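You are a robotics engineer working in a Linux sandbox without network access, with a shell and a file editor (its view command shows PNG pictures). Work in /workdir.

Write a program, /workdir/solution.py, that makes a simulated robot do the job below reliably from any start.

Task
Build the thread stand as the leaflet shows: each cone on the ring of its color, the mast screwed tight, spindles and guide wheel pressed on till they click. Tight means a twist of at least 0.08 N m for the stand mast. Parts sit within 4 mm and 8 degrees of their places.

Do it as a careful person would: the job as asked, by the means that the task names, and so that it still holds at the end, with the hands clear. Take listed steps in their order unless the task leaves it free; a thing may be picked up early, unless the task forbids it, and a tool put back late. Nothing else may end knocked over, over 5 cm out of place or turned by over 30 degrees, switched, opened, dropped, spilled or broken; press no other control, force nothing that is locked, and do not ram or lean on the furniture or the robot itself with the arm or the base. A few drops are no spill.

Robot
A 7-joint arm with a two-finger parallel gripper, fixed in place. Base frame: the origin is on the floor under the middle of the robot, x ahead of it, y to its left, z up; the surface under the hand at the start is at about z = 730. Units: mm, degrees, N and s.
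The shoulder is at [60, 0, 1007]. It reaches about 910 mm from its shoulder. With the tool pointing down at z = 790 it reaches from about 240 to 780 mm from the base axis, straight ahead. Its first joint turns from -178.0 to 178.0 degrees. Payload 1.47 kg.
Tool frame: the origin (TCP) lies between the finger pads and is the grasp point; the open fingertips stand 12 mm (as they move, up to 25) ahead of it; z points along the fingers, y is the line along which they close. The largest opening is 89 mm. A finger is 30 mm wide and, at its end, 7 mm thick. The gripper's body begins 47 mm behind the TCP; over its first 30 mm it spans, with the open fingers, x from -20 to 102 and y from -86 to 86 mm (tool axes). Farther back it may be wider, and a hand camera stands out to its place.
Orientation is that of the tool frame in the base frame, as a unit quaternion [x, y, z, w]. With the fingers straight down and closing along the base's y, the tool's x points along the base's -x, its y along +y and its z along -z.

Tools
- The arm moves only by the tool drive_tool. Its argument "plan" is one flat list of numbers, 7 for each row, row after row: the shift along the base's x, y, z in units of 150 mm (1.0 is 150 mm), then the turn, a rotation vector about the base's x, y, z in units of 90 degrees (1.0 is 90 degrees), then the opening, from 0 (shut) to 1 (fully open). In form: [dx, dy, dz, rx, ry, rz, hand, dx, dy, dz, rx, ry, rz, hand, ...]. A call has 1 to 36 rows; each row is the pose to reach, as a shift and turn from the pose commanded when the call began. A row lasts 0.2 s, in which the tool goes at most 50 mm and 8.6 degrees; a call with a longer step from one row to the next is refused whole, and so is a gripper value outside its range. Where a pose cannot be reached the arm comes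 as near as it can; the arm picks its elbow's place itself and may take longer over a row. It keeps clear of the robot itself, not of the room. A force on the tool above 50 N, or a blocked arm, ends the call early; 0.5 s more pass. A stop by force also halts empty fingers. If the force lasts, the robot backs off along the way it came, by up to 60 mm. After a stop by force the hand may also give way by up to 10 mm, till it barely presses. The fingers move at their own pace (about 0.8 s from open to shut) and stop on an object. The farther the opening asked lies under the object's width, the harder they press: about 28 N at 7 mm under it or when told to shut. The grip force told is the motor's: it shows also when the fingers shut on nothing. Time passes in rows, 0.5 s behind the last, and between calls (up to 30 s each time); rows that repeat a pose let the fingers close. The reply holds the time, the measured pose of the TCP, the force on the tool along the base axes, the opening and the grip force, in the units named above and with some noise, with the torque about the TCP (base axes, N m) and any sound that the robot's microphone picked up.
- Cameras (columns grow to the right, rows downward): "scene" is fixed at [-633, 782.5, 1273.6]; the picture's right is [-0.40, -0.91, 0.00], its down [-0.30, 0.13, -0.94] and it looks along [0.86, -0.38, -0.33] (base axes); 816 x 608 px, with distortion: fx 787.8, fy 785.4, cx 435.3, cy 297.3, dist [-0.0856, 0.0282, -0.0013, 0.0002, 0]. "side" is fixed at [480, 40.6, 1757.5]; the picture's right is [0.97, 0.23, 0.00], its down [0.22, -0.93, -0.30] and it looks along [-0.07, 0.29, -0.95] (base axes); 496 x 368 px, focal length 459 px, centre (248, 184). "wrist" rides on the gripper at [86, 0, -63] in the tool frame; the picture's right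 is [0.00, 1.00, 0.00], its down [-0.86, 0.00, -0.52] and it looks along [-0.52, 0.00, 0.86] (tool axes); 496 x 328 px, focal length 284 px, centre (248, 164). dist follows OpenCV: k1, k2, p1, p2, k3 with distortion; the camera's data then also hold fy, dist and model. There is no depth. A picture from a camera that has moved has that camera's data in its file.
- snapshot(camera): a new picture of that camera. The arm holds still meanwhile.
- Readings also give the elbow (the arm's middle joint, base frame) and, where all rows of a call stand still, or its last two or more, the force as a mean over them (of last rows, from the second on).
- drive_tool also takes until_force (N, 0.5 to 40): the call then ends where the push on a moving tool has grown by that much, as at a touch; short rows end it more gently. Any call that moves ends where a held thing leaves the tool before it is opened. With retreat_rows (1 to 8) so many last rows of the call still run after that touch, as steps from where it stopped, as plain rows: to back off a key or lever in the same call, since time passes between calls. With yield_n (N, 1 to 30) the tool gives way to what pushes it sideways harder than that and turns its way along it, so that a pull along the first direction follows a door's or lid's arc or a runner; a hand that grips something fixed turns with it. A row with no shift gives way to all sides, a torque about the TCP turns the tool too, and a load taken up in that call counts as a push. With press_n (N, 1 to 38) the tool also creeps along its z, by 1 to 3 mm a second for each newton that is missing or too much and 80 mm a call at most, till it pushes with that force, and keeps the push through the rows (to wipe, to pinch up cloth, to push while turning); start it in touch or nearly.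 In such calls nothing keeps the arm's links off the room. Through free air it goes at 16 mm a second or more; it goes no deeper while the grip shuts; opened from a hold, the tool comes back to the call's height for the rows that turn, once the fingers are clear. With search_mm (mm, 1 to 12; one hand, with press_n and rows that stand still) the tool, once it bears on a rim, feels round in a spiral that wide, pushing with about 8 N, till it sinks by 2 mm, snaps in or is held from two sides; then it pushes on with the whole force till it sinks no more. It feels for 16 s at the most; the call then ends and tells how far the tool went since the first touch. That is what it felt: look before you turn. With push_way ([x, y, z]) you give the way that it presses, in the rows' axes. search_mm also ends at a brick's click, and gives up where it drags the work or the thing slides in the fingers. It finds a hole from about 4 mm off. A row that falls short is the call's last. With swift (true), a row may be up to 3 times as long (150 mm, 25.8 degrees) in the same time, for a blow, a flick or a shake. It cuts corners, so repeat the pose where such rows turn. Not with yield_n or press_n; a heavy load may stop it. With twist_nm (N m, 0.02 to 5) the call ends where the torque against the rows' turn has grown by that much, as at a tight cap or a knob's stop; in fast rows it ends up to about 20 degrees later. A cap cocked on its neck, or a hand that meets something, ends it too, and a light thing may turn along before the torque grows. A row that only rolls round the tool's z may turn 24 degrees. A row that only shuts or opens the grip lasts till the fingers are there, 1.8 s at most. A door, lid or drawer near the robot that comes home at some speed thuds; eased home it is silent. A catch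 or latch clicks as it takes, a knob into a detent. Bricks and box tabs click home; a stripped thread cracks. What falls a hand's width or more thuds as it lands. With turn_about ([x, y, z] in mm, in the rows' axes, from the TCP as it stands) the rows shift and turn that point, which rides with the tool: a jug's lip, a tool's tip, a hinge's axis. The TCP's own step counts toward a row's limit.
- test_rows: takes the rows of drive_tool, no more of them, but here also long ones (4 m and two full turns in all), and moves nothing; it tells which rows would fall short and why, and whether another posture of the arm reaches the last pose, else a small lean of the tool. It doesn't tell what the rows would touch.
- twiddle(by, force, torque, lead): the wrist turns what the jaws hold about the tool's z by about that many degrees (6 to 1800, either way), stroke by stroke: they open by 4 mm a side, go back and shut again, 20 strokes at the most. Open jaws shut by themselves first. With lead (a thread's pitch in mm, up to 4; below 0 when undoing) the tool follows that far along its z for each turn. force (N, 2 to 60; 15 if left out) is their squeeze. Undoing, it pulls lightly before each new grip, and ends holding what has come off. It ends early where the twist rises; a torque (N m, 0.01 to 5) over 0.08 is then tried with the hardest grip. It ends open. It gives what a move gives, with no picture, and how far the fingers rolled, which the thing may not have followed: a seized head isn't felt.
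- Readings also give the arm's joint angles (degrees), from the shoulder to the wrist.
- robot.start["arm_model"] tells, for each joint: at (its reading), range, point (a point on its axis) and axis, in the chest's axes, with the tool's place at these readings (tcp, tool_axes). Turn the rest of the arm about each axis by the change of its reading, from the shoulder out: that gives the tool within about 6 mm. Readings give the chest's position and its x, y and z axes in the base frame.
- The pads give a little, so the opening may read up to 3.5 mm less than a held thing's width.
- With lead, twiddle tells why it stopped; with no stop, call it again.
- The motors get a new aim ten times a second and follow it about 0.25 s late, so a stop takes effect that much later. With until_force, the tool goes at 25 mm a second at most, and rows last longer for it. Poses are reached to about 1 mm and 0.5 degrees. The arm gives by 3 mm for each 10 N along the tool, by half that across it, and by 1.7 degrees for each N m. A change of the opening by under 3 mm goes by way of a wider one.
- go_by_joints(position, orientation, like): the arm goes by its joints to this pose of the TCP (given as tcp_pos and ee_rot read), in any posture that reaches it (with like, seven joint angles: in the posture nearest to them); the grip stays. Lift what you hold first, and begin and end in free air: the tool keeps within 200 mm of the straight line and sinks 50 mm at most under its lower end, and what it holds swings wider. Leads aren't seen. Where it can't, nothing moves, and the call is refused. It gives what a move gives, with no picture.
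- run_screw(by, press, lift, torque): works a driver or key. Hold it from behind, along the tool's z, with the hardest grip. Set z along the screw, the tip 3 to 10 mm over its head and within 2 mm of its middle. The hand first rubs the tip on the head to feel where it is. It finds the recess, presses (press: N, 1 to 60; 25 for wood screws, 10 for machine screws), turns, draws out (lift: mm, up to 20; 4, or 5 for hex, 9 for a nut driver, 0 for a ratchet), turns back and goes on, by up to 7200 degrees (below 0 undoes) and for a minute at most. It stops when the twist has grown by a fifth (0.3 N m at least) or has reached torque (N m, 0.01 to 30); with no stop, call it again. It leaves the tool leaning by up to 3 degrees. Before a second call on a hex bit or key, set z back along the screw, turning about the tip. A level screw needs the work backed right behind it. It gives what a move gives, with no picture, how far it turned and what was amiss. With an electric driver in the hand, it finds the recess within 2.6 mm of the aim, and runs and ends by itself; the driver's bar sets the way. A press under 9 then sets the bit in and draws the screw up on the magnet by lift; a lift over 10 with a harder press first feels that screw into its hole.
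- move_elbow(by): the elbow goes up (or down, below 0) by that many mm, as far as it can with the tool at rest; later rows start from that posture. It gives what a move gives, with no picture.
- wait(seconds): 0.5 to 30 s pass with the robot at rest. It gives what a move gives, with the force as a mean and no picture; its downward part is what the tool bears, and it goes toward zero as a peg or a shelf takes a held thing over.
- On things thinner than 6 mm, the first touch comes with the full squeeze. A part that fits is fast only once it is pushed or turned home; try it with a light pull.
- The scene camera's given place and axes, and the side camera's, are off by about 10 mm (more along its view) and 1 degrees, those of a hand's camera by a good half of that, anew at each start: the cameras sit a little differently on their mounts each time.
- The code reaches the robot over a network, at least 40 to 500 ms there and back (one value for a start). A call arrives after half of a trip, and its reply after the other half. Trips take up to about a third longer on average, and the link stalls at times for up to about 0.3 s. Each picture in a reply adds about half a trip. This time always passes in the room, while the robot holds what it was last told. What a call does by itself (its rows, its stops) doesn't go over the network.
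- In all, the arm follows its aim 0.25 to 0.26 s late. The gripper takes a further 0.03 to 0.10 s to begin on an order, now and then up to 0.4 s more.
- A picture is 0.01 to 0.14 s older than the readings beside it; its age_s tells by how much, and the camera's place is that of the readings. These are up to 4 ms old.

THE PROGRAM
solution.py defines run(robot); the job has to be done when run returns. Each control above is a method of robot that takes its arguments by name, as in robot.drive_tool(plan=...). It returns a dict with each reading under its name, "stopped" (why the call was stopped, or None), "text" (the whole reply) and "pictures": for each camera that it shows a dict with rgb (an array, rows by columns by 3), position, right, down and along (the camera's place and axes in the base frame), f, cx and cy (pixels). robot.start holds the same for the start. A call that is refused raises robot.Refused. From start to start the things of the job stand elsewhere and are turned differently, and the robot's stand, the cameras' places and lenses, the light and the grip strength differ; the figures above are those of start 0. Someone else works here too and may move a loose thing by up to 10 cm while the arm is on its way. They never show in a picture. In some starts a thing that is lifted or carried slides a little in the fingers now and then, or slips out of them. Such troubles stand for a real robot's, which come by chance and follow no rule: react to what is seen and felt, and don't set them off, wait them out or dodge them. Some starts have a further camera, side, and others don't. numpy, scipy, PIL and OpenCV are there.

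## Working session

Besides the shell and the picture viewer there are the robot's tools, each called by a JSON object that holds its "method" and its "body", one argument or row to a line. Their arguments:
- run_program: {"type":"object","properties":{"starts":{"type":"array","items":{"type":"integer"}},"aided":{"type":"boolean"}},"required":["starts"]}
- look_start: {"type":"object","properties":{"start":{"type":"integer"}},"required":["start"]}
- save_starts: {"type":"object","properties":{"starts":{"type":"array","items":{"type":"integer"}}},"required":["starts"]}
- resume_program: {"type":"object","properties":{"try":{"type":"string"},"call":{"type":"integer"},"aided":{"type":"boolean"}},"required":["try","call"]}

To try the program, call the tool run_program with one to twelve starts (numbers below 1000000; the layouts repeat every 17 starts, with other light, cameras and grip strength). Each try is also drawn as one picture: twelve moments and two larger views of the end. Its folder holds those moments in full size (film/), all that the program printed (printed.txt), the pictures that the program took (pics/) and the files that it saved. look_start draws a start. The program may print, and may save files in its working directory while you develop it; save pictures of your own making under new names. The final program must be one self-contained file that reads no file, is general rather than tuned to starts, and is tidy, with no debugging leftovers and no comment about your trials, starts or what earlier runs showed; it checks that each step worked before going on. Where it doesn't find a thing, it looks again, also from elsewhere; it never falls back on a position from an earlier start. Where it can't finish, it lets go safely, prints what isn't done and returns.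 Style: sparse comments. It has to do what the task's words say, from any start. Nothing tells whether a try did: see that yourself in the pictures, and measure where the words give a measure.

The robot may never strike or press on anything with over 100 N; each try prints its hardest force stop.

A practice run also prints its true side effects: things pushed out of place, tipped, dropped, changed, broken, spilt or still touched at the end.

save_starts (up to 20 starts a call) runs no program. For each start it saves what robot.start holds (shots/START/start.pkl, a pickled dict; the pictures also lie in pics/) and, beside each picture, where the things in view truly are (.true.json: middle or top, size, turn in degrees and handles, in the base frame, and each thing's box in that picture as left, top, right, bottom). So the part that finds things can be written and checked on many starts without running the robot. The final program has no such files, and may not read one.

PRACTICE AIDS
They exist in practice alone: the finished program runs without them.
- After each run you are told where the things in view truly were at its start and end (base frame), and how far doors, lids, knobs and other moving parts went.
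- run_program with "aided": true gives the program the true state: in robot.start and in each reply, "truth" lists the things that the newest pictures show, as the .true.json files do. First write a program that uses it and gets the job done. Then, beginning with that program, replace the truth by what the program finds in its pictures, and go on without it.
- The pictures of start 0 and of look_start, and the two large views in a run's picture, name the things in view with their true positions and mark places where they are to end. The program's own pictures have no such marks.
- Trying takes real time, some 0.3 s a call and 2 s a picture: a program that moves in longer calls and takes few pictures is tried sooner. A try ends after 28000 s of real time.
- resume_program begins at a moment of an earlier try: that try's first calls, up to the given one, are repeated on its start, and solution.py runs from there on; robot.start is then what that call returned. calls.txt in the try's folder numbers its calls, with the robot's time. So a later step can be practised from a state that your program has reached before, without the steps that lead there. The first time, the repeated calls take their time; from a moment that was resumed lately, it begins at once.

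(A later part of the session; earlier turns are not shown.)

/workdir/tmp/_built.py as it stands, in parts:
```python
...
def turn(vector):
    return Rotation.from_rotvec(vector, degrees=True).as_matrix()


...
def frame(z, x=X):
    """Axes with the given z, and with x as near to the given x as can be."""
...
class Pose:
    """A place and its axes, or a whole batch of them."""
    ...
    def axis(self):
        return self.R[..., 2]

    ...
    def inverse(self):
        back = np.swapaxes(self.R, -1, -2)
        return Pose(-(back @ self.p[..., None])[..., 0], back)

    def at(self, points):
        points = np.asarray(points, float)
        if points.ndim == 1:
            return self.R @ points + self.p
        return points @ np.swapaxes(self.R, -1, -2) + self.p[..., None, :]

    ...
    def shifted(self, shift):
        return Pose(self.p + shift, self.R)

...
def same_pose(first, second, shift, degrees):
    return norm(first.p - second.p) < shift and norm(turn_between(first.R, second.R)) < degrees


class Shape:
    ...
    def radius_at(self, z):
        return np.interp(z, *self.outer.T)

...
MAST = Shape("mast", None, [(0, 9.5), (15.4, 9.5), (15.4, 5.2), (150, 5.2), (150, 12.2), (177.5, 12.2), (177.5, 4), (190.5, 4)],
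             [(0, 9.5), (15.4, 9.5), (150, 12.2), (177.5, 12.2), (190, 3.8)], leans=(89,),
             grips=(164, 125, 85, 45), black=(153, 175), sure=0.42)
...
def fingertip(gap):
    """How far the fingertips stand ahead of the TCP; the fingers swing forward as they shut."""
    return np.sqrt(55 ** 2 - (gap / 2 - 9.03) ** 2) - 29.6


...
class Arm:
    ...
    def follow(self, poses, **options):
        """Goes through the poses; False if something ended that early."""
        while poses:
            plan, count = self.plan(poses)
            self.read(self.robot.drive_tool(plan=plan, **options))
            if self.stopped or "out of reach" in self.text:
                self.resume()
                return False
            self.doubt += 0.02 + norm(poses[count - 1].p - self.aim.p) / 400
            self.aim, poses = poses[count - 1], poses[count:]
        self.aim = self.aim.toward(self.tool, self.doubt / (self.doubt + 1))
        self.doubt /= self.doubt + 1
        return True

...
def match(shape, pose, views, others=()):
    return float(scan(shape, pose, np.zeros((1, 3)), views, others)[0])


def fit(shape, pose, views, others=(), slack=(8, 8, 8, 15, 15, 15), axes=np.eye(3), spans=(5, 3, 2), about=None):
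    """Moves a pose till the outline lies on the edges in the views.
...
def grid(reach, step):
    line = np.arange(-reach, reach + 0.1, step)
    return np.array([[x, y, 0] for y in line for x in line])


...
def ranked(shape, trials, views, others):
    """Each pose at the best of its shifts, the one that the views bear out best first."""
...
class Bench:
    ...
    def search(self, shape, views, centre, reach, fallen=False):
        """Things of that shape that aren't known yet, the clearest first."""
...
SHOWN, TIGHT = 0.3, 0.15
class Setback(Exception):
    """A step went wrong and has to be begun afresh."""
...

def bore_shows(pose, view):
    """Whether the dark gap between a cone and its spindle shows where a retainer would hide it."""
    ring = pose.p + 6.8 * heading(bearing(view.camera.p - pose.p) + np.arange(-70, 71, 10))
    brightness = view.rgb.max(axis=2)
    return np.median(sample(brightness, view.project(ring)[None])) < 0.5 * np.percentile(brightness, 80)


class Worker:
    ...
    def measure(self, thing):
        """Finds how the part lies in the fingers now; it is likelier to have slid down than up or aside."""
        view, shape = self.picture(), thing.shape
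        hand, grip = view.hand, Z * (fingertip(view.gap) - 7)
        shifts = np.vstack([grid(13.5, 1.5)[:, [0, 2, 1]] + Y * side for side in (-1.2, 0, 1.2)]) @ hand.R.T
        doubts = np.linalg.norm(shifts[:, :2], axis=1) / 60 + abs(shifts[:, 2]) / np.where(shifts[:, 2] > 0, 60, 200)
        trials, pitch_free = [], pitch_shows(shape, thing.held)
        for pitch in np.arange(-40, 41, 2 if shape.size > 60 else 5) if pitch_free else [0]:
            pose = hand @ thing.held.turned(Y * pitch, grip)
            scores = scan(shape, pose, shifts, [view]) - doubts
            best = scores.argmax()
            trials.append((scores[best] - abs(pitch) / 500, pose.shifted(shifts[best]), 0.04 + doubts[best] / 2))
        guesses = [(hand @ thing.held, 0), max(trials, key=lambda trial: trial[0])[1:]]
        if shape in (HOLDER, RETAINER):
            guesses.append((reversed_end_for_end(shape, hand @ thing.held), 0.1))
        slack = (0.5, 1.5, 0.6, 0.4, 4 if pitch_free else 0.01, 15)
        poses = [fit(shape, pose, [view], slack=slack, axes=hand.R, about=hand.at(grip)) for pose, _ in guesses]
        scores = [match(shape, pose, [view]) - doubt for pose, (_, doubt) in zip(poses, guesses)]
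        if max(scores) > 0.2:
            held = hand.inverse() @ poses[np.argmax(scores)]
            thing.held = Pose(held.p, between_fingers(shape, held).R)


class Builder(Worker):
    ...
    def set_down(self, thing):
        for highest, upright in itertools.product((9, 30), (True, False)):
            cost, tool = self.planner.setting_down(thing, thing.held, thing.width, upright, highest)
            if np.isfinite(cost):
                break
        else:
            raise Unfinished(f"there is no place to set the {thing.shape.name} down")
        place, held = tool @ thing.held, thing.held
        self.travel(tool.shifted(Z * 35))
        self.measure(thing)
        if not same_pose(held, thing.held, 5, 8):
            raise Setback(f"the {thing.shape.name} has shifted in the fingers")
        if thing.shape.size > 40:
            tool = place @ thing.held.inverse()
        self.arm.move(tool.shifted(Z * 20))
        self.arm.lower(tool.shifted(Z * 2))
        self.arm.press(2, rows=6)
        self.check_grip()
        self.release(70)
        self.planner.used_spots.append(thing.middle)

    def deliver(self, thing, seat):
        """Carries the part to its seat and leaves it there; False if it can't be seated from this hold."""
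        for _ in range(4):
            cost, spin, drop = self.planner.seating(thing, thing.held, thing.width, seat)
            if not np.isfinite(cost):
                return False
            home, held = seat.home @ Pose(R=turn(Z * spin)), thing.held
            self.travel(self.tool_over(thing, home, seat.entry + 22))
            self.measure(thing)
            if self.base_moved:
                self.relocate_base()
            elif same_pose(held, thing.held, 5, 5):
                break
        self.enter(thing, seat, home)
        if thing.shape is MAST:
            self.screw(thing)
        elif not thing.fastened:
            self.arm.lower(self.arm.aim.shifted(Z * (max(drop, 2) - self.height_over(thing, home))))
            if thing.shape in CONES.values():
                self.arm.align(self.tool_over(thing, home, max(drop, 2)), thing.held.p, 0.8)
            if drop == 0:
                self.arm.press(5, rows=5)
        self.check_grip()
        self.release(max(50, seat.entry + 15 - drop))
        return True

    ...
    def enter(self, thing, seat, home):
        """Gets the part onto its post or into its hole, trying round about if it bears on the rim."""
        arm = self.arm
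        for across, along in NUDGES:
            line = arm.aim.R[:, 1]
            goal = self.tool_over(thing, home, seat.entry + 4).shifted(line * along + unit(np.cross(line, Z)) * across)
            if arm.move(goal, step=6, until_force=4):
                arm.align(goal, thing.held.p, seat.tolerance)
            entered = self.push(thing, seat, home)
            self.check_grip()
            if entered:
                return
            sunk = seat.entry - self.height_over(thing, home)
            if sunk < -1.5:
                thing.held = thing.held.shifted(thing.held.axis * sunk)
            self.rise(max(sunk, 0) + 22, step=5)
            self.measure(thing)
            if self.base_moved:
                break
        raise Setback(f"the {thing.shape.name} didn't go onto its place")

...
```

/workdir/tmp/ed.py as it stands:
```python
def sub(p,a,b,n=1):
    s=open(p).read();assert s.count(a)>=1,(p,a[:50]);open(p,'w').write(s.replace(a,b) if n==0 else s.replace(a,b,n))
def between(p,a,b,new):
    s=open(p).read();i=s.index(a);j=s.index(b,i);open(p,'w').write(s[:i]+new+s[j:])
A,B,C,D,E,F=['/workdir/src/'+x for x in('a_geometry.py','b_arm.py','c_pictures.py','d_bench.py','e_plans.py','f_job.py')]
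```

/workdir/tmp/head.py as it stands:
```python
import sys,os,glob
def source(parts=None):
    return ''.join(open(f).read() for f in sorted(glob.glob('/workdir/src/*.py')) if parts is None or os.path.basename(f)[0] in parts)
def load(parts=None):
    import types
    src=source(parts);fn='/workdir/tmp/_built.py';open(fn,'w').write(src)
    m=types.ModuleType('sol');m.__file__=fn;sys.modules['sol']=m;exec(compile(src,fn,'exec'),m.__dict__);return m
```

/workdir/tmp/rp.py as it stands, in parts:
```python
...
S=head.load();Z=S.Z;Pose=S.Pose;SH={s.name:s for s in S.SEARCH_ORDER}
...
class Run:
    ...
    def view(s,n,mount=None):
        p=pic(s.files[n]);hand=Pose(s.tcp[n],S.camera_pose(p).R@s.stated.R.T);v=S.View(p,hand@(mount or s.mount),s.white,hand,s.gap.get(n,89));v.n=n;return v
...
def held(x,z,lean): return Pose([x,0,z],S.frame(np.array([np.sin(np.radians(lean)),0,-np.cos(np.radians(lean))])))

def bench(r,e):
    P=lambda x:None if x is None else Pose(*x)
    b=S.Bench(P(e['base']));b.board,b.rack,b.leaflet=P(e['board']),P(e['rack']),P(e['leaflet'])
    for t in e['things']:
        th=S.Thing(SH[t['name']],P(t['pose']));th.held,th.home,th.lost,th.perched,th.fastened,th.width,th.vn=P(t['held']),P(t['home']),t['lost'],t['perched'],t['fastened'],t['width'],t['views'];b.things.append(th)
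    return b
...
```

View /workdir/tmp/o.jpg

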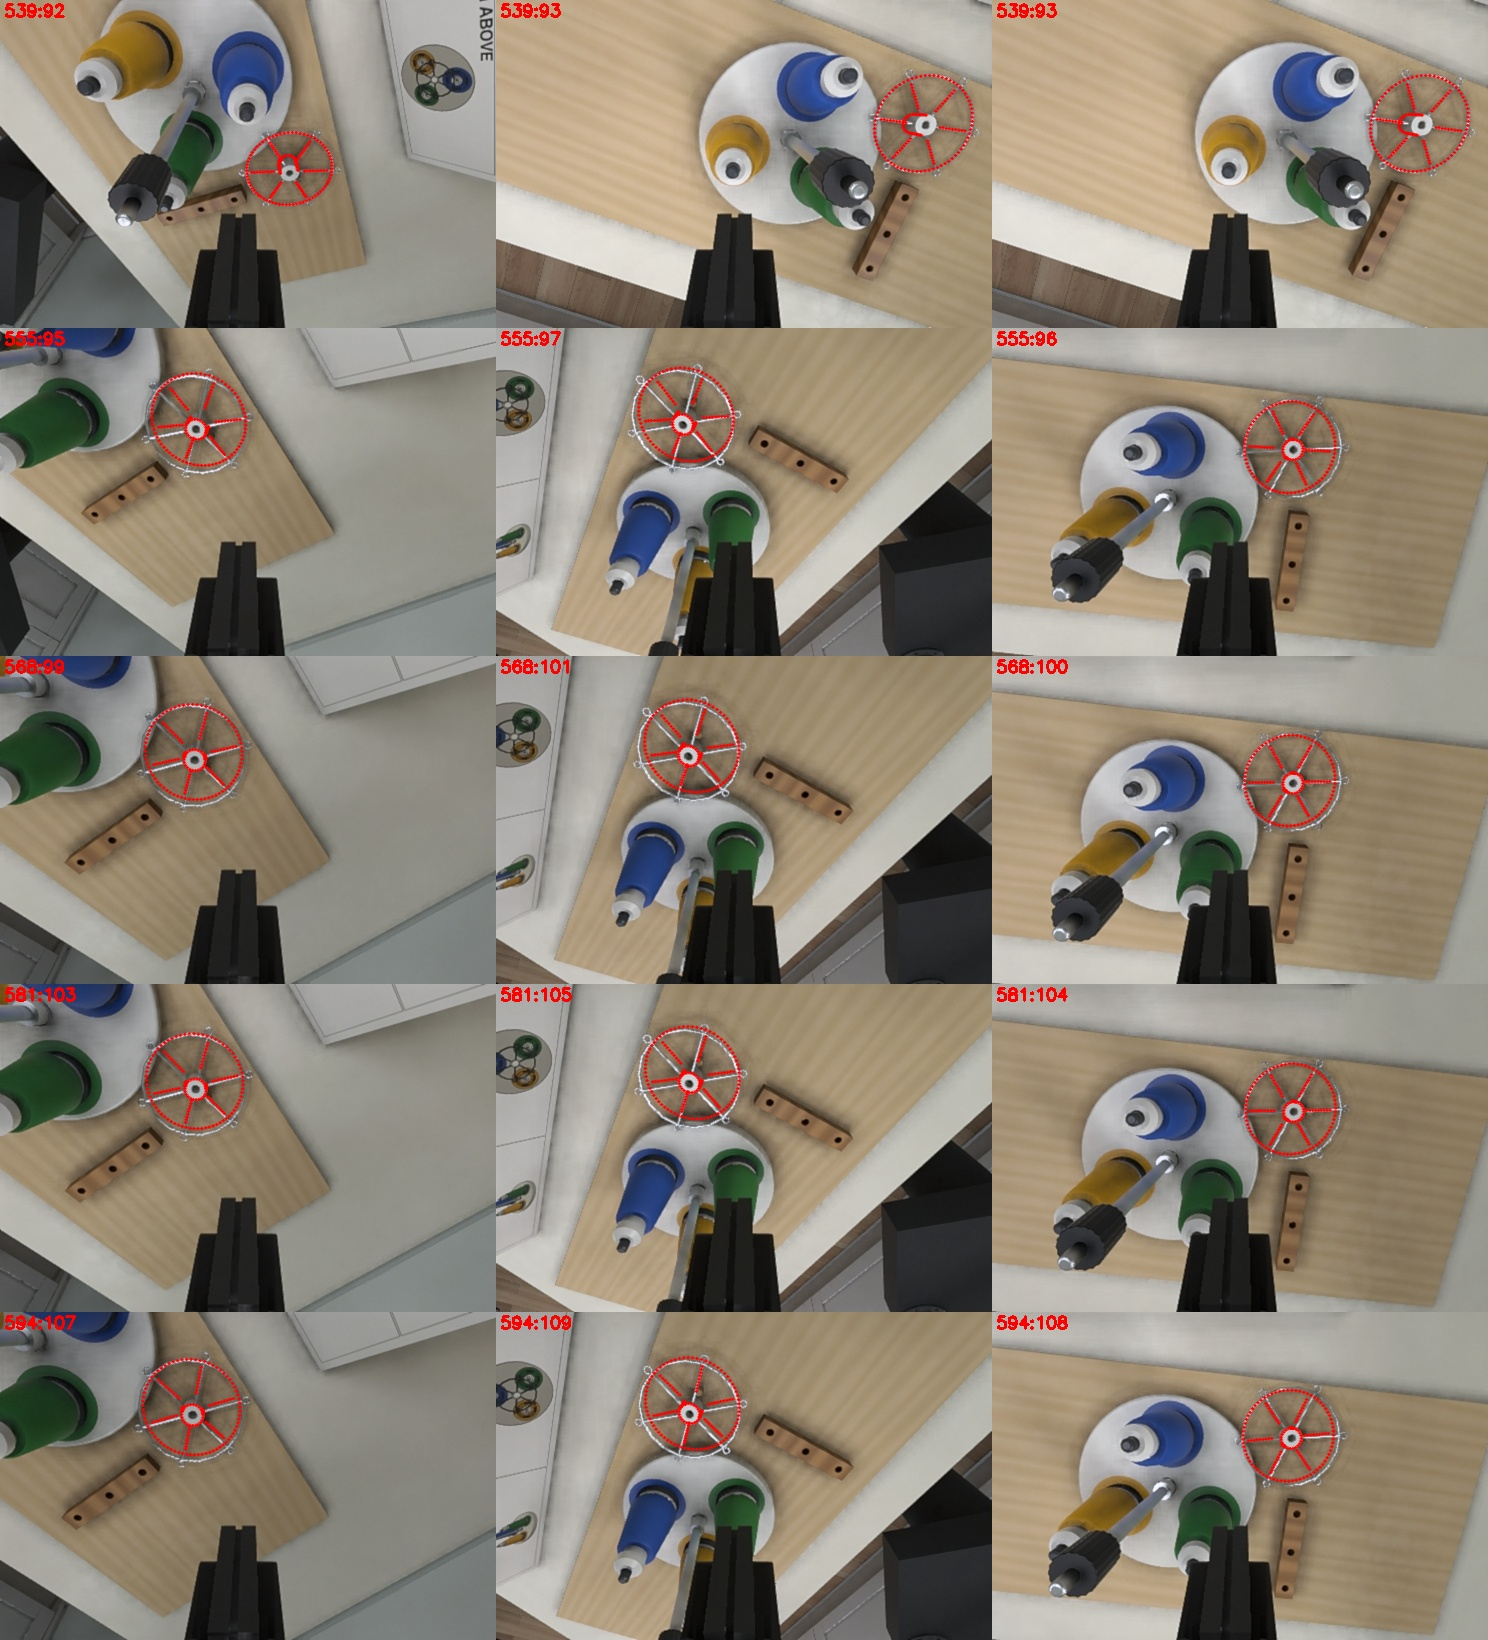

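```bash
cd /workdir/tmp; export OMP_NUM_THREADS=1 OPENBLAS_NUM_THREADS=1; cat > e52.py <<'E'
from ed import *
sub(F,'''def bore_shows(''','''def width_between(shape, held, gap):
    """How wide a part is where it lies between the pads, for a batch of held poses."""
    pad = [[x, 0, fingertip(gap) - depth] for x in range(-15, 16, 3) for depth in range(0, 41, 4)]
    x, y, z = np.moveaxis(held.inverse().at(pad), -1, 0)
    squares = (shape.radius_at(z) ** 2 - x * x - y * y) * (z > 0) * (z < shape.height)
    return 2 * np.sqrt(squares.max(axis=-1).clip(0))


def swung_round(shape, held, view):
    """The likeliest poses of a held part, at any pitch, that agree with the fingers' gap."""
    hand, trials, shifts = view.hand, [], grid(shape.size // 3 * 3 + 12, 3)[:, [0, 2, 1]]
    for pitch in range(0, 360, 6):
        R = turn(Y * pitch) @ held.R
        pose = Pose(Z * (fingertip(view.gap) - 15) - R @ shape.middle, R)
        fitting = shifts[abs(width_between(shape, pose.shifted(shifts), view.gap) - view.gap) < 2.5]
        trials += [(hand @ pose, fitting @ hand.R.T)] * bool(len(fitting))
    return [fit(shape, pose, [view], slack=(3, 0.5, 3, 0.4, 6, 15), axes=hand.R)
            for pose in ranked(shape, trials, [view], ())[:3]]


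def bore_shows(''')
sub(F,'''        if max(scores) > 0.2:
''','''        for pose in swung_round(shape, thing.held, view) if max(scores) < SHOWN else ():
            poses.append(pose)
            scores.append(match(shape, pose, [view]) - 0.15)
        if max(scores) > 0.2:
''')
sub(F,'''        self.enter(thing, seat, home)
        if thing.shape is MAST:''','''        else:
            return False
        if not self.enter(thing, seat, home):
            self.base_moved = True
            return False
        if thing.shape is MAST:''')
sub(F,'''            if entered:
                return
''','''            if entered:
                return True
''')
sub(F,'''            self.measure(thing)
            if self.base_moved:
                break
        raise Setback(f"the {thing.shape.name} didn't go onto its place")
''','''            held = thing.held
            self.measure(thing)
            if self.base_moved or not same_pose(held, thing.held, 20, 12):
                raise Setback(f"the {thing.shape.name} didn't go onto its place")
        return False
''')
E
python3 e52.py; cat > t59.py <<'E'
from rp import *
import sys,time
for name in sorted(os.path.basename(d) for p in sys.argv[1:] for d in glob.glob('/workdir/runs/'+p+'*')):
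    if not os.path.exists('/workdir/runs/'+name+'/events.pkl'): continue
    r=Run(name);ev=r.ev['list']
    for i,e in enumerate(ev[:-1]):
        if e['kind']!='measure' or (name=='028_start91' and 330<e['call']<1900): continue
        t=bench(r,e).things[e['index']];v=r.view(e['pic']+1)
        ms=[l for l in r.trace if re.search(r'#%d measured'%(e['call']+1),l)]
        if not ms: continue
        x,y,z,lean=map(float,re.findall(r'-?[\d.]+',ms[0].split('measured')[1]))
        h=held(x,z,lean).shifted([0,y,0])
        if t.shape is S.WHEEL: h=Pose(h.p,S.frame(h.axis,t.held.R[:,0]))
        s=S.match(t.shape,v.hand@h,[v]);w=S.width_between(t.shape,Pose([h.p],h.R),v.gap)[0]
        if s<.42 or abs(w-v.gap)>2.5:
            t0=time.time();ps=S.swung_round(t.shape,t.held,v);sc=[S.match(t.shape,p,[v]) for p in ps];g=v.hand.inverse()@ps[np.argmax(sc)]
            print(name,e['call'],t.shape.name,h.p,lean,'%.2f w %.1f gap %.1f'%(s,w,v.gap),'->',g.p,round(np.degrees(np.arctan2(g.axis[0],-g.axis[2]))),'%.2f'%max(sc),'TAKEN' if max(sc)-.15>s else '','%.1fs'%(time.time()-t0))
E
python3 t59.py 020 022 023 024 025 026 027 028
```

```text
020_start47 739 mast [153.3   1.2  22.1] -90.2 0.41 w 24.1 gap 24.6 -> [151.9   0.3  25.4] -89 0.42  1.5s
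020_start48 662 guide wheel [-0.7  0.4 36.1] 0.5 0.38 w 21.6 gap 22.1 -> [-0.6  0.3 36. ] 1 0.45  0.3s
020_start54 360 blue cone [50.6 -0.2 43.5] -60.6 0.41 w 47.3 gap 47.2 -> [49.7 -0.2 43. ] -62 0.45  0.7s
020_start54 400 green cone [56.2  0.2 37.4] -73.8 0.42 w 46.5 gap 46.5 -> [57.3  0.4 35.8] -75 0.40  0.6s
024_start56 237 blue cone [ 4.8 -0.1 31.9] -49.1 0.41 w 54.9 gap 53.7 -> [ 2.7 -0.4 36.5] -38 0.28  0.4s
024_start58 266 green cone [-19.2   0.   30.2] 59.9 0.35 w 55.0 gap 54.7 -> [-19.2   0.   30.3] 60 0.55 TAKEN 0.5s
024_start59 275 green cone [29.8 -1.2 26.3] -64.2 0.28 w 53.7 gap 54.5 -> [32.8  0.2 24.9] -66 0.24  0.4s
024_start59 385 mast [  4.5  -0.2 184.7] -1.6 0.32 w 24.4 gap 24.8 -> [  0.5  -0.4 198.1] -1 0.54 TAKEN 1.2s
024_start60 360 guide wheel [-0.5 -0.2 36.2] 1.2 0.40 w 21.6 gap 21.9 -> [ 0.4 -0.  35.8] 0 0.46  0.2s
027_start80 425 green cone [15.2  0.  29.8] -45.0 0.23 w 55.4 gap 55.5 -> [16.7  0.4 28.4] -47 0.26  0.4s
027_start80 586 guide wheel [ 0.7  0.  36.6] 0.6 0.38 w 21.5 gap 22.2 -> [ 2.5 -0.  35.3] 0 0.45  0.2s
027_start81 301 blue cone [56.9  0.2 23.2] -75.0 0.32 w 46.6 gap 46.7 -> [51.2  0.2 23.6] -75 0.31  0.5s
027_start82 527 mast [-125.6   -1.1   21.8] 90.0 0.33 w 10.1 gap 10.8 -> [-98.6  -0.7  19.9] 91 0.33  1.5s
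027_start85 444 retainer [-3.1  0.  22.5] -122.8 0.41 w 26.6 gap 26.5 -> [-9.3  0.  27. ] -128 0.49  0.2s
028_start82 409 retainer [13.7 -0.4 27.2] -43.7 0.30 w 26.6 gap 26.9 -> [-8.9  0.1 16.9] -31 0.34  0.2s
028_start89 95 spindle [-17.8  -0.3  69.2] 30.0 0.40 w 9.4 gap 9.6 -> [-23.8  -0.8  66.6] 43 0.73 TAKEN 0.9s
028_start90 99 mast [  0.5  -0.9 175.2] -0.1 0.41 w 24.3 gap 24.8 -> [  1.4  -1.  172.2] 0 0.46  1.3s
028_start90 374 blue cone [-43.7  -0.2   7.4] 90.1 0.33 w 50.5 gap 50.8 -> [-43.3  -0.6   5.8] 91 0.61 TAKEN 0.4s
028_start90 377 blue cone [-43.7  -0.2   7.5] 90.1 0.30 w 50.5 gap 50.8 -> [-48.6   0.1  12.7] 93 0.36  0.4s
028_start91 304 blue cone [-22.7  -0.4  48.9] 24.9 0.21 w 50.4 gap 54.2 -> [-25.7  -0.1   9. ] 150 0.57 TAKEN 0.5s
028_start91 307 blue cone [-22.9   0.   48.8] 25.3 0.22 w 50.4 gap 54.2 -> [-27.2   0.1   9.4] 147 0.48 TAKEN 0.5s
028_start91 311 blue cone [-26.7   0.   56.8] 25.3 0.15 w 48.1 gap 54.2 -> [-25.7  -0.2   9. ] 149 0.50 TAKEN 0.5s
028_start91 315 blue cone [-26.7   0.   56.8] 25.3 0.14 w 48.1 gap 54.2 -> [-25.7  -0.1   9.1] 149 0.50 TAKEN 0.5s
028_start91 320 blue cone [-26.7   0.   56.8] 25.3 0.14 w 48.1 gap 54.2 -> [-25.7  -0.1   9.1] 149 0.51 TAKEN 0.5s
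028_start91 324 blue cone [-26.7   0.   56.8] 25.3 0.14 w 48.1 gap 54.2 -> [-25.8  -0.1   9.1] 149 0.50 TAKEN 0.7s
028_start91 328 blue cone [-26.7   0.   56.8] 25.3 0.13 w 48.1 gap 54.2 -> [-25.7  -0.1   9.1] 149 0.51 TAKEN 0.7s
```

```bash
cd /workdir && wc -l src/* && grep -n "SHOWN" src/*.py && cat tmp/mk.py
```

```text
   328 src/a_geometry.py
   193 src/b_arm.py
   257 src/c_pictures.py
   267 src/d_bench.py
   328 src/e_plans.py
   594 src/f_job.py
  1967 total
src/f_job.py:10:SHOWN, TIGHT = 0.3, 0.15
src/f_job.py:147:            self.base_moved |= not in_place or match(BASE, base, [view], bench.others()) < SHOWN / self.leeway
src/f_job.py:235:        bench.move_base(base if score > SHOWN and not stayed else guesses[0])
src/f_job.py:236:        self.base_moved = score <= SHOWN
src/f_job.py:264:        thing.lost = match(shape, joint.pose, [view], bench.others(thing)) < max(SHOWN, alone.score - 0.15)
src/f_job.py:288:        for pose in swung_round(shape, thing.held, view) if max(scores) < SHOWN else ():
src/f_job.py:565:            thing.pose, seen = pose, match(shape, pose, views, others) > SHOWN
import sys;sys.path.insert(0,'/workdir/tmp');import head
s=head.source()
if 'dev' in sys.argv: s+='\n_DROP = (%s)\n'%(sys.argv[2] if len(sys.argv)>2 else '0, []')+open('/workdir/tmp/tail.py').read()
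open('/workdir/solution.py','w').write(s)
```

```bash
cd /workdir && cat src/f_job.py
```

```text
SEARCH_ORDER = (*CONES.values(), HOLDER, PAD, MAST, SPINDLE, WHEEL, RETAINER)
SURVEY = ((-90, -130), (-290, -130), (-290, 60), (-290, 230), (-90, 150), (100, 150), (310, 130), (310, -130), (100, -130))
# Where to try when a part bears on its post's end: across the fingers, and along their line.
NUDGES = ((0, 0), (0, 0), (1.5, 0), (-1.5, 0), (0, 1.5), (0, -1.5), (3, 0), (-3, 0), (1.8, 1.8), (-1.8, -1.8),
          (1.8, -1.8), (-1.8, 1.8), (4.5, 0), (-4.5, 0), (6, 0), (-6, 0), (7.5, 0), (-7.5, 0))
# Each push's force, and how far the part must have sunk for the next push to follow.
CLICK_PUSHES, SLIDE_PUSHES = ((8, 2), (12, 7), (16, 7), (22, 7)), ((5, 1), (8, 1.5), (9, 1.5), (10, 3), (10, 5), (10, 7))
SHOWN, TIGHT = 0.3, 0.15


class Setback(Exception):
    """A step went wrong and has to be begun afresh."""


class Slip(Setback):
    """The part has left the fingers."""


class Unfinished(Exception):
    """The job can't go on."""


def between_fingers(shape, held):
    """The held pose with the part's axis midway between the fingers, where they put it."""
    axis = held.axis * [1, 0, 1]
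    return Pose(held.p * [1, 0, 1], frame(axis, held.R[:, 0] if shape is WHEEL else np.cross(Y, axis)))


def width_between(shape, held, gap):
    """How wide a part is where it lies between the pads, for a batch of held poses."""
    pad = [[x, 0, fingertip(gap) - depth] for x in range(-15, 16, 3) for depth in range(0, 41, 4)]
    x, y, z = np.moveaxis(held.inverse().at(pad), -1, 0)
    squares = (shape.radius_at(z) ** 2 - x * x - y * y) * (z > 0) * (z < shape.height)
    return 2 * np.sqrt(squares.max(axis=-1).clip(0))


def swung_round(shape, held, view):
    """The likeliest poses of a held part, at any pitch, that agree with the fingers' gap."""
    hand, trials, shifts = view.hand, [], grid(shape.size // 3 * 3 + 12, 3)[:, [0, 2, 1]]
    for pitch in range(0, 360, 6):
        R = turn(Y * pitch) @ held.R
        pose = Pose(Z * (fingertip(view.gap) - 15) - R @ shape.middle, R)
        fitting = shifts[abs(width_between(shape, pose.shifted(shifts), view.gap) - view.gap) < 2.5]
        trials += [(hand @ pose, fitting @ hand.R.T)] * bool(len(fitting))
    return [fit(shape, pose, [view], slack=(3, 0.5, 3, 0.4, 6, 15), axes=hand.R)
            for pose in ranked(shape, trials, [view], ())[:3]]


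def bore_shows(pose, view):
    """Whether the dark gap between a cone and its spindle shows where a retainer would hide it."""
    ring = pose.p + 6.8 * heading(bearing(view.camera.p - pose.p) + np.arange(-70, 71, 10))
    brightness = view.rgb.max(axis=2)
    return np.median(sample(brightness, view.project(ring)[None])) < 0.5 * np.percentile(brightness, 80)


class Worker:
    """Moves the hand about the bench, and keeps what is known of the bench up to date."""

    def __init__(self, robot):
        self.robot, self.arm = robot, Arm(robot)
        hand = Pose(self.arm.tool.p, self.arm.chain.tool.R)
        self.mount = self.stated_mount = hand.inverse() @ camera_pose(robot.start["pictures"]["wrist"])
        self.bench = self.planner = None
        self.white, self.carried = 1.0, []
        self.watching = self.base_moved = False
        self.leeway = 1.3

    def travel(self, goal):
        """Takes the hand to the goal. A goal that the arm can't get to is barred from further plans."""
        arm, reason = self.arm, "the arm can't get there"
        for attempt in range(2):
            if attempt or (abs(arm.joints[2]) > 45 and norm((goal.p - arm.aim.p)[:2]) > 120):
                self.unwind()
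            clear, poses = self.planner.route(goal, self.carried)
            if clear > 3 and arm.can_follow(poses):
                start, arrived = arm.aim, arm.follow(poses)
                self.check_grip()
                if arrived:
                    return
                if arm.stopped:
                    arm.retrace([start] + poses)
                    reason = "the arm met something on its way"
                    break
        self.planner.bar(goal, 28)
        raise Setback(reason)

    def unwind(self):
        """Brings the elbow upright again, high over the base, where that hardly swings the tool."""
        arm = self.arm
        joints = np.array([bearing(self.bench.base.p - arm.chain.shoulder), 10, 0, 70, 0, 100, 0])
        self.rise_to(self.bench.board.p[2] + MAST.height + 70)
        clear, poses = self.planner.route(arm.chain.forward(joints[None])[0][0], self.carried)
        if clear > 3 and arm.can_follow(poses):
            arm.follow(poses)
        with contextlib.suppress(self.robot.Refused):
            arm.assume(joints)
        self.check_grip()

    def rise(self, by, step=30.0):
        self.arm.move(self.arm.aim.shifted(Z * by), step)
        self.check_grip()

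    def rise_to(self, height):
        balls = self.planner.moving_balls(self.carried)
        lowest = (self.arm.aim.at(balls[:, :3])[:, 2] - balls[:, 3]).min()
        if lowest < height:
            self.rise(height - lowest)

    def check_grip(self):
        for thing in self.carried:
            thing.pose = self.arm.tool @ thing.held
            if self.arm.gap < 0.6 * thing.width:
                self.carried, thing.lost, thing.views = [], True, []
                self.arm.set_opening(opening_for(thing.width))
                raise Slip(f"the {thing.shape.name} slipped out of the fingers")

    def picture(self):
        picture = self.robot.snapshot(camera="wrist")["pictures"]["wrist"]
        hand = Pose(self.arm.tool.p, camera_pose(picture).R @ self.stated_mount.R.T)
        view = View(picture, hand @ self.mount, self.white, hand, self.arm.gap)
        if self.watching:
            self.watch(view)
        return view

    def look(self, point, distance, yaw=None):
        if not self.carried:
            self.arm.opening = 0
        cost, pose = self.planner.viewpoint(point, distance, self.mount, self.carried, yaw)
        if not np.isfinite(cost):
            raise Setback("the camera can't get to see there")
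        self.travel(pose)
        return self.picture()

    def watch(self, view):
        """Notes where a picture shows that the base or a loose thing is no longer where it was."""
        bench = self.bench
        for thing in bench.loose():
            others = bench.others(thing)
            if (thing not in self.carried and not thing.stayed and not thing.perched
                    and in_sight(thing.shape, thing.pose, view, others, 400) > 0.75):
                thing.lost = scan(thing.shape, thing.pose, grid(3, 1.5), [view], others).max() < 0.2
        if in_sight(BASE, bench.base, view, bench.others(), 330) > 0.3:
            base = fit(BASE, bench.base, [view], bench.others(), slack=(1, 1, 0.01, 0.01, 0.01, 0.7))
            in_place = same_pose(base, bench.base, self.leeway, self.leeway)
            self.base_moved |= not in_place or match(BASE, base, [view], bench.others()) < SHOWN / self.leeway

    def set_bench(self, base, ceiling):
        self.bench = Bench(base)
        self.planner = Planner(self.arm, self.bench)
        self.planner.ceiling = ceiling

    def find_base(self):
        """Looks where the first pictures suggest, then all round, till the rings show."""
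        height, ahead = TABLE_HEIGHT + BOARD_HEIGHT + BASE_HEIGHT, np.array([400, 100])
        guesses = [find_rings(View(picture, camera_pose(picture)), height, ahead, 600)
                   for picture in self.robot.start["pictures"].values()]
        guesses = [pose for score, pose in sorted(guesses, key=lambda pair: -pair[0]) if score > 0.15]
        guesses += [Pose(heading(way) * 550 + Z * height, turn(Z * way)) for way in (0, 35, 70, -35, -70)]
        for guess in guesses:
            self.set_bench(guess, ceiling=265)
            with contextlib.suppress(Setback):
                view = self.look(guess.p, 420)
                score, base = find_rings(view, height, guess.p, 330)
                if score > 0.55:
                    white = np.median(sample(view.rgb, view.project(base.at(circle(0, 70, 3, 60)[0]))[None])[0], axis=0)
                    self.white = white / white.mean()
                    return self.set_bench(base, ceiling=MAST.height + 10)
        raise Unfinished("the base wasn't found")

    def calibrate(self, views):
        """Finds the hand camera's true mount, and with it the base, from views of the rings."""
        self.mount, base, miss = calibrate(views, self.mount, self.bench.base, self.bench.others())
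        if miss > 0.6:
            raise Setback("the views of the base don't agree")
        self.bench.move_base(base)

    def get_bearings(self):
        bench = self.bench
        rings = [self.look(bench.base.p, 310, yaw) for yaw in (0, 120, -120)]
        found = [find_rings(view, bench.base.p[2], bench.base.p, 150)[1] for view in rings]
        bench.base = Pose(np.mean([base.p for base in found], axis=0), found[0].R)
        self.calibrate(rings)
        self.set_bench(bench.base, self.planner.ceiling)
        views = rings + self.survey()
        self.calibrate(views)
        self.bench.locate_fixtures(views)
        if not self.identify(SEARCH_ORDER, views):
            views += self.survey(90)
            self.identify(SEARCH_ORDER, views, fallen=True)
        self.planner.ceiling = -99
        self.calibrate(views + [self.look(self.bench.base.p, 170, yaw) for yaw in (-90, 90)])
        self.watching = True

    def survey(self, yaw=None):
        views = []
        for place in SURVEY:
            with contextlib.suppress(Setback):
                views.append(self.look(self.bench.board.at([*place, 0]), 360, yaw))
        return views

    def identify(self, shapes, views, centre=None, fallen=False, leniency=0.0):
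        """Adds the missing things of those shapes that the views show; True if none is missing then."""
        bench = self.bench
        centre, reach = (bench.board.p, 520) if centre is None else (centre, 200)
        for shape in filter(bench.missing, shapes):
            found = bench.search(shape, views, centre, reach, fallen)[:bench.missing(shape)]
            bench.things += [thing for thing in found if thing.score > shape.sure - leniency]
            bench.locate_rack()
        return not any(map(bench.missing, shapes))

    def seek(self, shape, near, leniency=0.0):
        """Looks at a place from three sides for a missing part, however it may lie."""
        place, views = np.r_[near[:2], self.bench.board.p[2]], []
        for way, yaw in ((0, 60), (120, 0), (240, -60)) if self.bench.missing(shape) else ():
            with contextlib.suppress(Setback):
                views.append(self.look(place + heading(way) * 60, 330, yaw))
        if views and not self.identify([shape], views, place):
            self.identify([shape], views, place, True, leniency)

    def relocate_base(self):
        bench = self.bench
        views = [self.look(bench.base.p, 290, yaw) for yaw in (60, -60)]
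        guesses = [bench.base] + [find_rings(view, bench.base.p[2], bench.base.p, 180)[1] for view in views]
        found = []
        for guess in guesses:
            for spans in ((12, 6), (4, 2, 2)):
                bench.move_base(guess)
                guess = fit(BASE, guess, views, bench.others(), slack=(9, 9, 0.01, 0.01, 0.01, 9), spans=spans)
            found.append((match(BASE, guess, views, bench.others()), guess))
        score, base = max(found, key=lambda pair: pair[0])
        stayed = same_pose(base, guesses[0], 0.6, 0.6)
        self.leeway *= 1.4 if stayed else 1
        bench.move_base(base if score > SHOWN and not stayed else guesses[0])
        self.base_moved = score <= SHOWN
        if self.base_moved:
            raise Setback("the base doesn't show where it was")

    def catch_up(self, needed):
        """Looks for whatever has moved: near where it was, and then all over the table."""
        bench = self.bench
        if self.base_moved:
            self.relocate_base()
        for thing in [thing for thing in bench.things if thing.lost]:
            bench.things.remove(thing)
            self.seek(thing.shape, thing.middle)
            for other in bench.loose(thing.shape):
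                other.stayed |= norm(other.middle - thing.middle) < 5
        for yaw, leniency in ((None, 0.02), (90, 0.05), (-90, 0.08)):
            views = self.survey(yaw) if any(map(bench.missing, SEARCH_ORDER)) else []
            for shape in filter(bench.missing, SEARCH_ORDER):
                for thing in bench.search(shape, views, bench.board.p, 520, fallen=True)[:bench.missing(shape) + 1]:
                    self.seek(shape, thing.middle, leniency)
            if bench.loose(needed):
                return
        raise Unfinished(f"the {needed.name} wasn't found")

    def inspect(self, thing):
        """Fits a thing afresh to a picture from close by."""
        bench, shape, view = self.bench, thing.shape, self.picture()
        alone, joint = (bench.examine(shape, thing.middle, views, bench.others(thing), [thing.pose])
                        for views in ([view], [view] + thing.views))
        thing.lost = match(shape, joint.pose, [view], bench.others(thing)) < max(SHOWN, alone.score - 0.15)
        if thing.lost:
            raise Setback(f"the {shape.name} isn't where it was")
        thing.pose = alone.pose if max(alone.pose.tilt, joint.pose.tilt) < 1 else joint.pose
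        thing.views = joint.views

    def measure(self, thing):
        """Finds how the part lies in the fingers now; it is likelier to have slid down than up or aside."""
        view, shape = self.picture(), thing.shape
        hand, grip = view.hand, Z * (fingertip(view.gap) - 7)
        shifts = np.vstack([grid(13.5, 1.5)[:, [0, 2, 1]] + Y * side for side in (-1.2, 0, 1.2)]) @ hand.R.T
        doubts = np.linalg.norm(shifts[:, :2], axis=1) / 60 + abs(shifts[:, 2]) / np.where(shifts[:, 2] > 0, 60, 200)
        trials, pitch_free = [], pitch_shows(shape, thing.held)
        for pitch in np.arange(-40, 41, 2 if shape.size > 60 else 5) if pitch_free else [0]:
            pose = hand @ thing.held.turned(Y * pitch, grip)
            scores = scan(shape, pose, shifts, [view]) - doubts
            best = scores.argmax()
            trials.append((scores[best] - abs(pitch) / 500, pose.shifted(shifts[best]), 0.04 + doubts[best] / 2))
        guesses = [(hand @ thing.held, 0), max(trials, key=lambda trial: trial[0])[1:]]
        if shape in (HOLDER, RETAINER):
            guesses.append((reversed_end_for_end(shape, hand @ thing.held), 0.1))
        slack = (0.5, 1.5, 0.6, 0.4, 4 if pitch_free else 0.01, 15)
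        poses = [fit(shape, pose, [view], slack=slack, axes=hand.R, about=hand.at(grip)) for pose, _ in guesses]
        scores = [match(shape, pose, [view]) - doubt for pose, (_, doubt) in zip(poses, guesses)]
        for pose in swung_round(shape, thing.held, view) if max(scores) < SHOWN else ():
            poses.append(pose)
            scores.append(match(shape, pose, [view]) - 0.15)
        if max(scores) > 0.2:
            held = hand.inverse() @ poses[np.argmax(scores)]
            thing.held = Pose(held.p, between_fingers(shape, held).R)


class Builder(Worker):
    """Fetches the parts and seats them."""

    def __init__(self, robot):
        super().__init__(robot)
        self.done = self.raked = 0

    def build(self):
        self.find_base()
        self.persist(self.get_bearings, 3)
        for seat in SEATS:
            self.planner.barred, self.planner.used_spots, self.raked = [], [], 0
            self.persist(functools.partial(self.install, seat), 18)
            self.done += 1

    def persist(self, step, attempts):
        """Repeats a step till it doesn't give False."""
        reason = "the part kept coming to rest short of its place"
        for _ in range(attempts):
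            try:
                if step() is not False:
                    return
            except (Setback, self.robot.Refused) as trouble:
                reason = str(trouble)
                print(f"Trying again: {reason}.")
                with contextlib.suppress(Setback, self.robot.Refused):
                    if self.arm.aim.p[2] < self.bench.base.p[2] + 300:
                        self.rise(60, step=15)
        raise Unfinished(reason)

    def install(self, seat):
        """One go at a part: True if it is home then. The go may also just stand it up or clear its way."""
        thing = self.carried[0] if self.carried else self.fetch(seat)
        try:
            if thing.perched:
                self.drive_home(thing)
            elif thing.shape is not seat.shape or not self.deliver(thing, seat):
                self.set_down(thing)
        except Slip as slip:
            print(f"Trying again: {slip}.")
            self.rise(70)
        near = norm((thing.pose.p - self.bench.base.at(seat.home.p))[:2]) < 30
        return bool(thing.shape is seat.shape and near and self.confirm(thing, seat))

    def grasp_for(self, thing, seat, without=(), fine=False):
        """A grasp to seat the thing from, else one to stand it up from, else one to lay it down better."""
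        planner, wanted = self.planner, thing.shape is seat.shape
        purposes = [lambda hold: planner.seating(thing, hold.pose, hold.width, seat)[0],
                    lambda hold: planner.setting_down(thing, hold.pose, hold.width, True)[0],
                    lambda hold: planner.setting_down(thing, hold.pose, hold.width, False)[0]]
        return planner.grasp(thing, purposes[:2 + fine] if wanted else purposes[1:], without, fine)

    def choose(self, seat):
        """The part to fetch and its grasp. What has fallen on the base comes first, and so does what is in the way."""
        bench = self.bench
        fallen = [thing for thing in bench.loose() if bench.on_base(thing) and not thing.perched]
        things = sorted(fallen or [thing for thing in bench.loose() if thing.perched] or bench.loose(seat.shape),
                        key=lambda thing: (thing.pose.tilt // 10, -self.elbow_room(thing)))
        for fine in (False, True):
            for thing in things:
                if grasp := self.grasp_for(thing, seat, fine=fine):
                    return thing, grasp
            for thing in things:
                near = [other for other in bench.loose() if other.shape not in (SPINDLE, seat.shape)
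                        and other.distance(thing.middle) < 200]
                if near and self.grasp_for(thing, seat, near, fine):
                    for other in sorted(near, key=lambda other: other.distance(thing.middle)):
                        if grasp := self.grasp_for(other, seat, fine=fine):
                            return other, grasp
        if not things[0].perched:
            if rakings := list(itertools.islice(self.planner.rakings(things[0]), 3 * self.raked + 1)):
                self.rake(*rakings[3 * self.raked % len(rakings)])
        for thing in things:
            thing.lost = not thing.perched
        raise Setback(f"the fingers can't get round the {things[0].shape.name}")

    def rake(self, tool, shift, pressing):
        """Draws a thing along with the shut fingertips."""
        arm = self.arm
        arm.opening, self.raked = 0, self.raked + 1
        self.travel(tool.shifted(Z * 40))
        arm.lower(tool.shifted(Z * 2 * pressing))
        if pressing:
            arm.press(5, rows=8)
            arm.follow(straight(arm.aim, arm.aim.shifted(shift), 1.5), press_n=5, push_way=[0, 0, -1])
            arm.resume()
        else:
            arm.move(arm.aim.shifted(shift), step=4, until_force=7)
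        self.rise(40, step=10)

    def elbow_room(self, thing):
        return min(other.distance(thing.middle) for other in self.bench.others(thing))

    def fetch(self, seat):
        self.catch_up(seat.shape)
        thing, grasp = self.choose(seat)
        if not thing.perched:
            self.arm.opening = grasp.opening
            cost, hover = self.planner.hover(grasp)
            if np.isfinite(cost):
                self.travel(hover)
            else:
                self.look(thing.middle, 200)
            self.inspect(thing)
            if self.base_moved or any(other.lost for other in self.bench.things):
                raise Setback("something nearby has moved")
            if not (grasp := self.grasp_for(thing, seat) or self.grasp_for(thing, seat, fine=True)):
                raise Setback(f"the {thing.shape.name} can't be gripped as it lies")
        self.pick(thing, grasp)
        return thing

    def pick(self, thing, grasp):
        """Grips and lifts a thing. A perched one is tried with a light pull, and stays perched if it holds."""
        arm = self.arm
        arm.opening = grasp.opening
        tips = grasp.tool.at(hand_balls(round(grasp.opening))[:, :3])[:, 2].min()
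        self.travel(grasp.tool.shifted(Z * max(25, thing.points[:, 2].max() - tips + 14)))
        reached = arm.lower(grasp.tool) or arm.tool.p[2] < grasp.tool.p[2] + 2
        if reached:
            arm.align(grasp.tool, Z * fingertip(grasp.width), 1.0, 0.8)
            arm.set_opening(0)
        if not reached or abs(arm.gap - grasp.width) > 3.5:
            arm.set_opening(grasp.opening)
            self.planner.bar(grasp.tool, 9)
            thing.lost = True
            raise Setback(f"the fingers didn't get hold of the {thing.shape.name}")
        thing.held = between_fingers(thing.shape, arm.tool.inverse() @ thing.pose)
        thing.width, thing.views, thing.stayed, self.carried = arm.gap, [], False, [thing]
        if not thing.perched or arm.move(arm.aim.shifted(Z * 7), step=1, until_force=5):
            thing.perched = thing.fastened = False
            self.rise(30, step=8)

    def release(self, rise):
        (thing,), self.carried = self.carried, []
        thing.pose = self.arm.tool @ thing.held
        self.arm.set_opening(letting_go(thing.shape, thing.width))
        self.rise(rise)

    def set_down(self, thing):
        for highest, upright in itertools.product((9, 30), (True, False)):
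            cost, tool = self.planner.setting_down(thing, thing.held, thing.width, upright, highest)
            if np.isfinite(cost):
                break
        else:
            raise Unfinished(f"there is no place to set the {thing.shape.name} down")
        place, held = tool @ thing.held, thing.held
        self.travel(tool.shifted(Z * 35))
        self.measure(thing)
        if not same_pose(held, thing.held, 5, 8):
            raise Setback(f"the {thing.shape.name} has shifted in the fingers")
        if thing.shape.size > 40:
            tool = place @ thing.held.inverse()
        self.arm.move(tool.shifted(Z * 20))
        self.arm.lower(tool.shifted(Z * 2))
        self.arm.press(2, rows=6)
        self.check_grip()
        self.release(70)
        self.planner.used_spots.append(thing.middle)

    def deliver(self, thing, seat):
        """Carries the part to its seat and leaves it there; False if it can't be seated from this hold."""
        for _ in range(4):
            cost, spin, drop = self.planner.seating(thing, thing.held, thing.width, seat)
            if not np.isfinite(cost):
                return False
            home, held = seat.home @ Pose(R=turn(Z * spin)), thing.held
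            self.travel(self.tool_over(thing, home, seat.entry + 22))
            self.measure(thing)
            if self.base_moved:
                self.relocate_base()
            elif same_pose(held, thing.held, 5, 5):
                break
        else:
            return False
        if not self.enter(thing, seat, home):
            self.base_moved = True
            return False
        if thing.shape is MAST:
            self.screw(thing)
        elif not thing.fastened:
            self.arm.lower(self.arm.aim.shifted(Z * (max(drop, 2) - self.height_over(thing, home))))
            if thing.shape in CONES.values():
                self.arm.align(self.tool_over(thing, home, max(drop, 2)), thing.held.p, 0.8)
            if drop == 0:
                self.arm.press(5, rows=5)
        self.check_grip()
        self.release(max(50, seat.entry + 15 - drop))
        return True

    def tool_over(self, thing, home, height):
        return (self.bench.base @ home).shifted(Z * height) @ thing.held.inverse()

    def height_over(self, thing, home):
        return (self.arm.tool @ thing.held).p[2] - self.bench.base.at(home.p)[2]

    def enter(self, thing, seat, home):
        """Gets the part onto its post or into its hole, trying round about if it bears on the rim."""
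        arm = self.arm
        for across, along in NUDGES:
            line = arm.aim.R[:, 1]
            goal = self.tool_over(thing, home, seat.entry + 4).shifted(line * along + unit(np.cross(line, Z)) * across)
            if arm.move(goal, step=6, until_force=4):
                arm.align(goal, thing.held.p, seat.tolerance)
            entered = self.push(thing, seat, home)
            self.check_grip()
            if entered:
                return True
            sunk = seat.entry - self.height_over(thing, home)
            if sunk < -1.5:
                thing.held = thing.held.shifted(thing.held.axis * sunk)
            self.rise(max(sunk, 0) + 22, step=5)
            held = thing.held
            self.measure(thing)
            if self.base_moved or not same_pose(held, thing.held, 20, 12):
                raise Setback(f"the {thing.shape.name} didn't go onto its place")
        return False

    def push(self, thing, seat, home):
        """Presses on as long as the part seems to be going in; True once it slides freely, or has clicked."""
        clicks = thing.shape in (SPINDLE, WHEEL)
        for step, (force, least) in enumerate(CLICK_PUSHES if clicks else SLIDE_PUSHES):
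            self.check_grip()
            thing.fastened |= self.arm.press(force, rows=5 if step else 10, give_way=step > 0) and clicks
            sunk = seat.entry - self.height_over(thing, home)
            if thing.fastened and step if clicks else sunk > min(10, seat.entry - 8):
                return True
            if sunk < least:
                break
        return thing.fastened

    def screw(self, mast):
        """Screws the mast tight if it lies along the tool's axis; else it is left standing, to be gripped anew."""
        arm = self.arm
        if angle(mast.held.axis, -Z) < 2.5 and abs(mast.held.at(Z * MAST.grips[0])[0]) < 2:
            for _ in range(4):
                arm.twiddle(1440, TIGHT)
                if arm.stopped:
                    break
            mast.fastened = "torque" in (arm.stopped or "")

    def drive_home(self, thing):
        """Goes on with a part that holds fast short of its place. A mast that is tight there is cocked, and is undone."""
        if thing.shape is not MAST:
            self.arm.press(16, rows=10)
            thing.fastened = True
        elif thing.fastened:
            self.arm.twiddle(-1800, 2 * TIGHT)
            thing.fastened = False
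        else:
            self.screw(thing)
        self.release(50)

    def confirm(self, thing, seat):
        """Looks whether the part is home. If it is on its post short of that, it is perched, else lost."""
        bench, shape, views = self.bench, thing.shape, []
        yaws, lifts = (0 if thing.lost else None, 60, -60), np.outer(np.arange(-2, seat.entry + 4, 0.5), Z)
        thing.perched, thing.lost, seen = True, False, True
        for yaw in yaws:
            self.base_moved |= not seen and yaw == yaws[-1]
            thing.pose = home = bench.base @ seat.home
            views.append(self.picture() if yaw is None else self.look(home.at(shape.middle), 220, yaw))
            if self.base_moved:
                self.relocate_base()
                views, home = views[-1:], bench.base @ seat.home
            others = bench.others(thing)
            scores = scan(shape, home, lifts, views, others) - lifts[:, 2].clip(0, 8) / 200
            pose = home.shifted(lifts[scores.argmax()])
            if yaw != yaws[0]:
                pose = fit(shape, pose, views, others, slack=(2, 2, 4, 1, 1, 15), spans=(3, 2))
            thing.pose, seen = pose, match(shape, pose, views, others) > SHOWN
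            seen &= not (shape is RETAINER and bore_shows(pose if pose.p[2] > home.p[2] else home, views[-1]))
            if seen and pose.p[2] < home.p[2] + 3 and (thing.fastened or shape not in (SPINDLE, MAST, WHEEL)):
                thing.home, thing.perched = seat.home, False
                return True
        thing.lost = not (seen or thing.fastened)
        return False

    def withdraw(self):
        """Sets down what is still held, and takes the hand clear of everything."""
        if self.bench is None:
            return
        with contextlib.suppress(Setback, Unfinished, self.robot.Refused):
            for thing in self.carried:
                self.set_down(thing)
        with contextlib.suppress(Setback, self.robot.Refused):
            if self.carried:
                self.arm.lower(self.arm.aim.shifted(Z * (TABLE_HEIGHT - self.carried[0].points[:, 2].min())))
                self.release(60)
            self.rise_to(self.bench.base.p[2] + 280)


def run(robot):
    builder = Builder(robot)
    try:
        builder.build()
    except Unfinished as reason:
        left = ", ".join(seat.shape.name for seat in SEATS[builder.done:])
        print(f"Not finished: {reason}. Still to be fitted: {left}.")
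    builder.withdraw()
```

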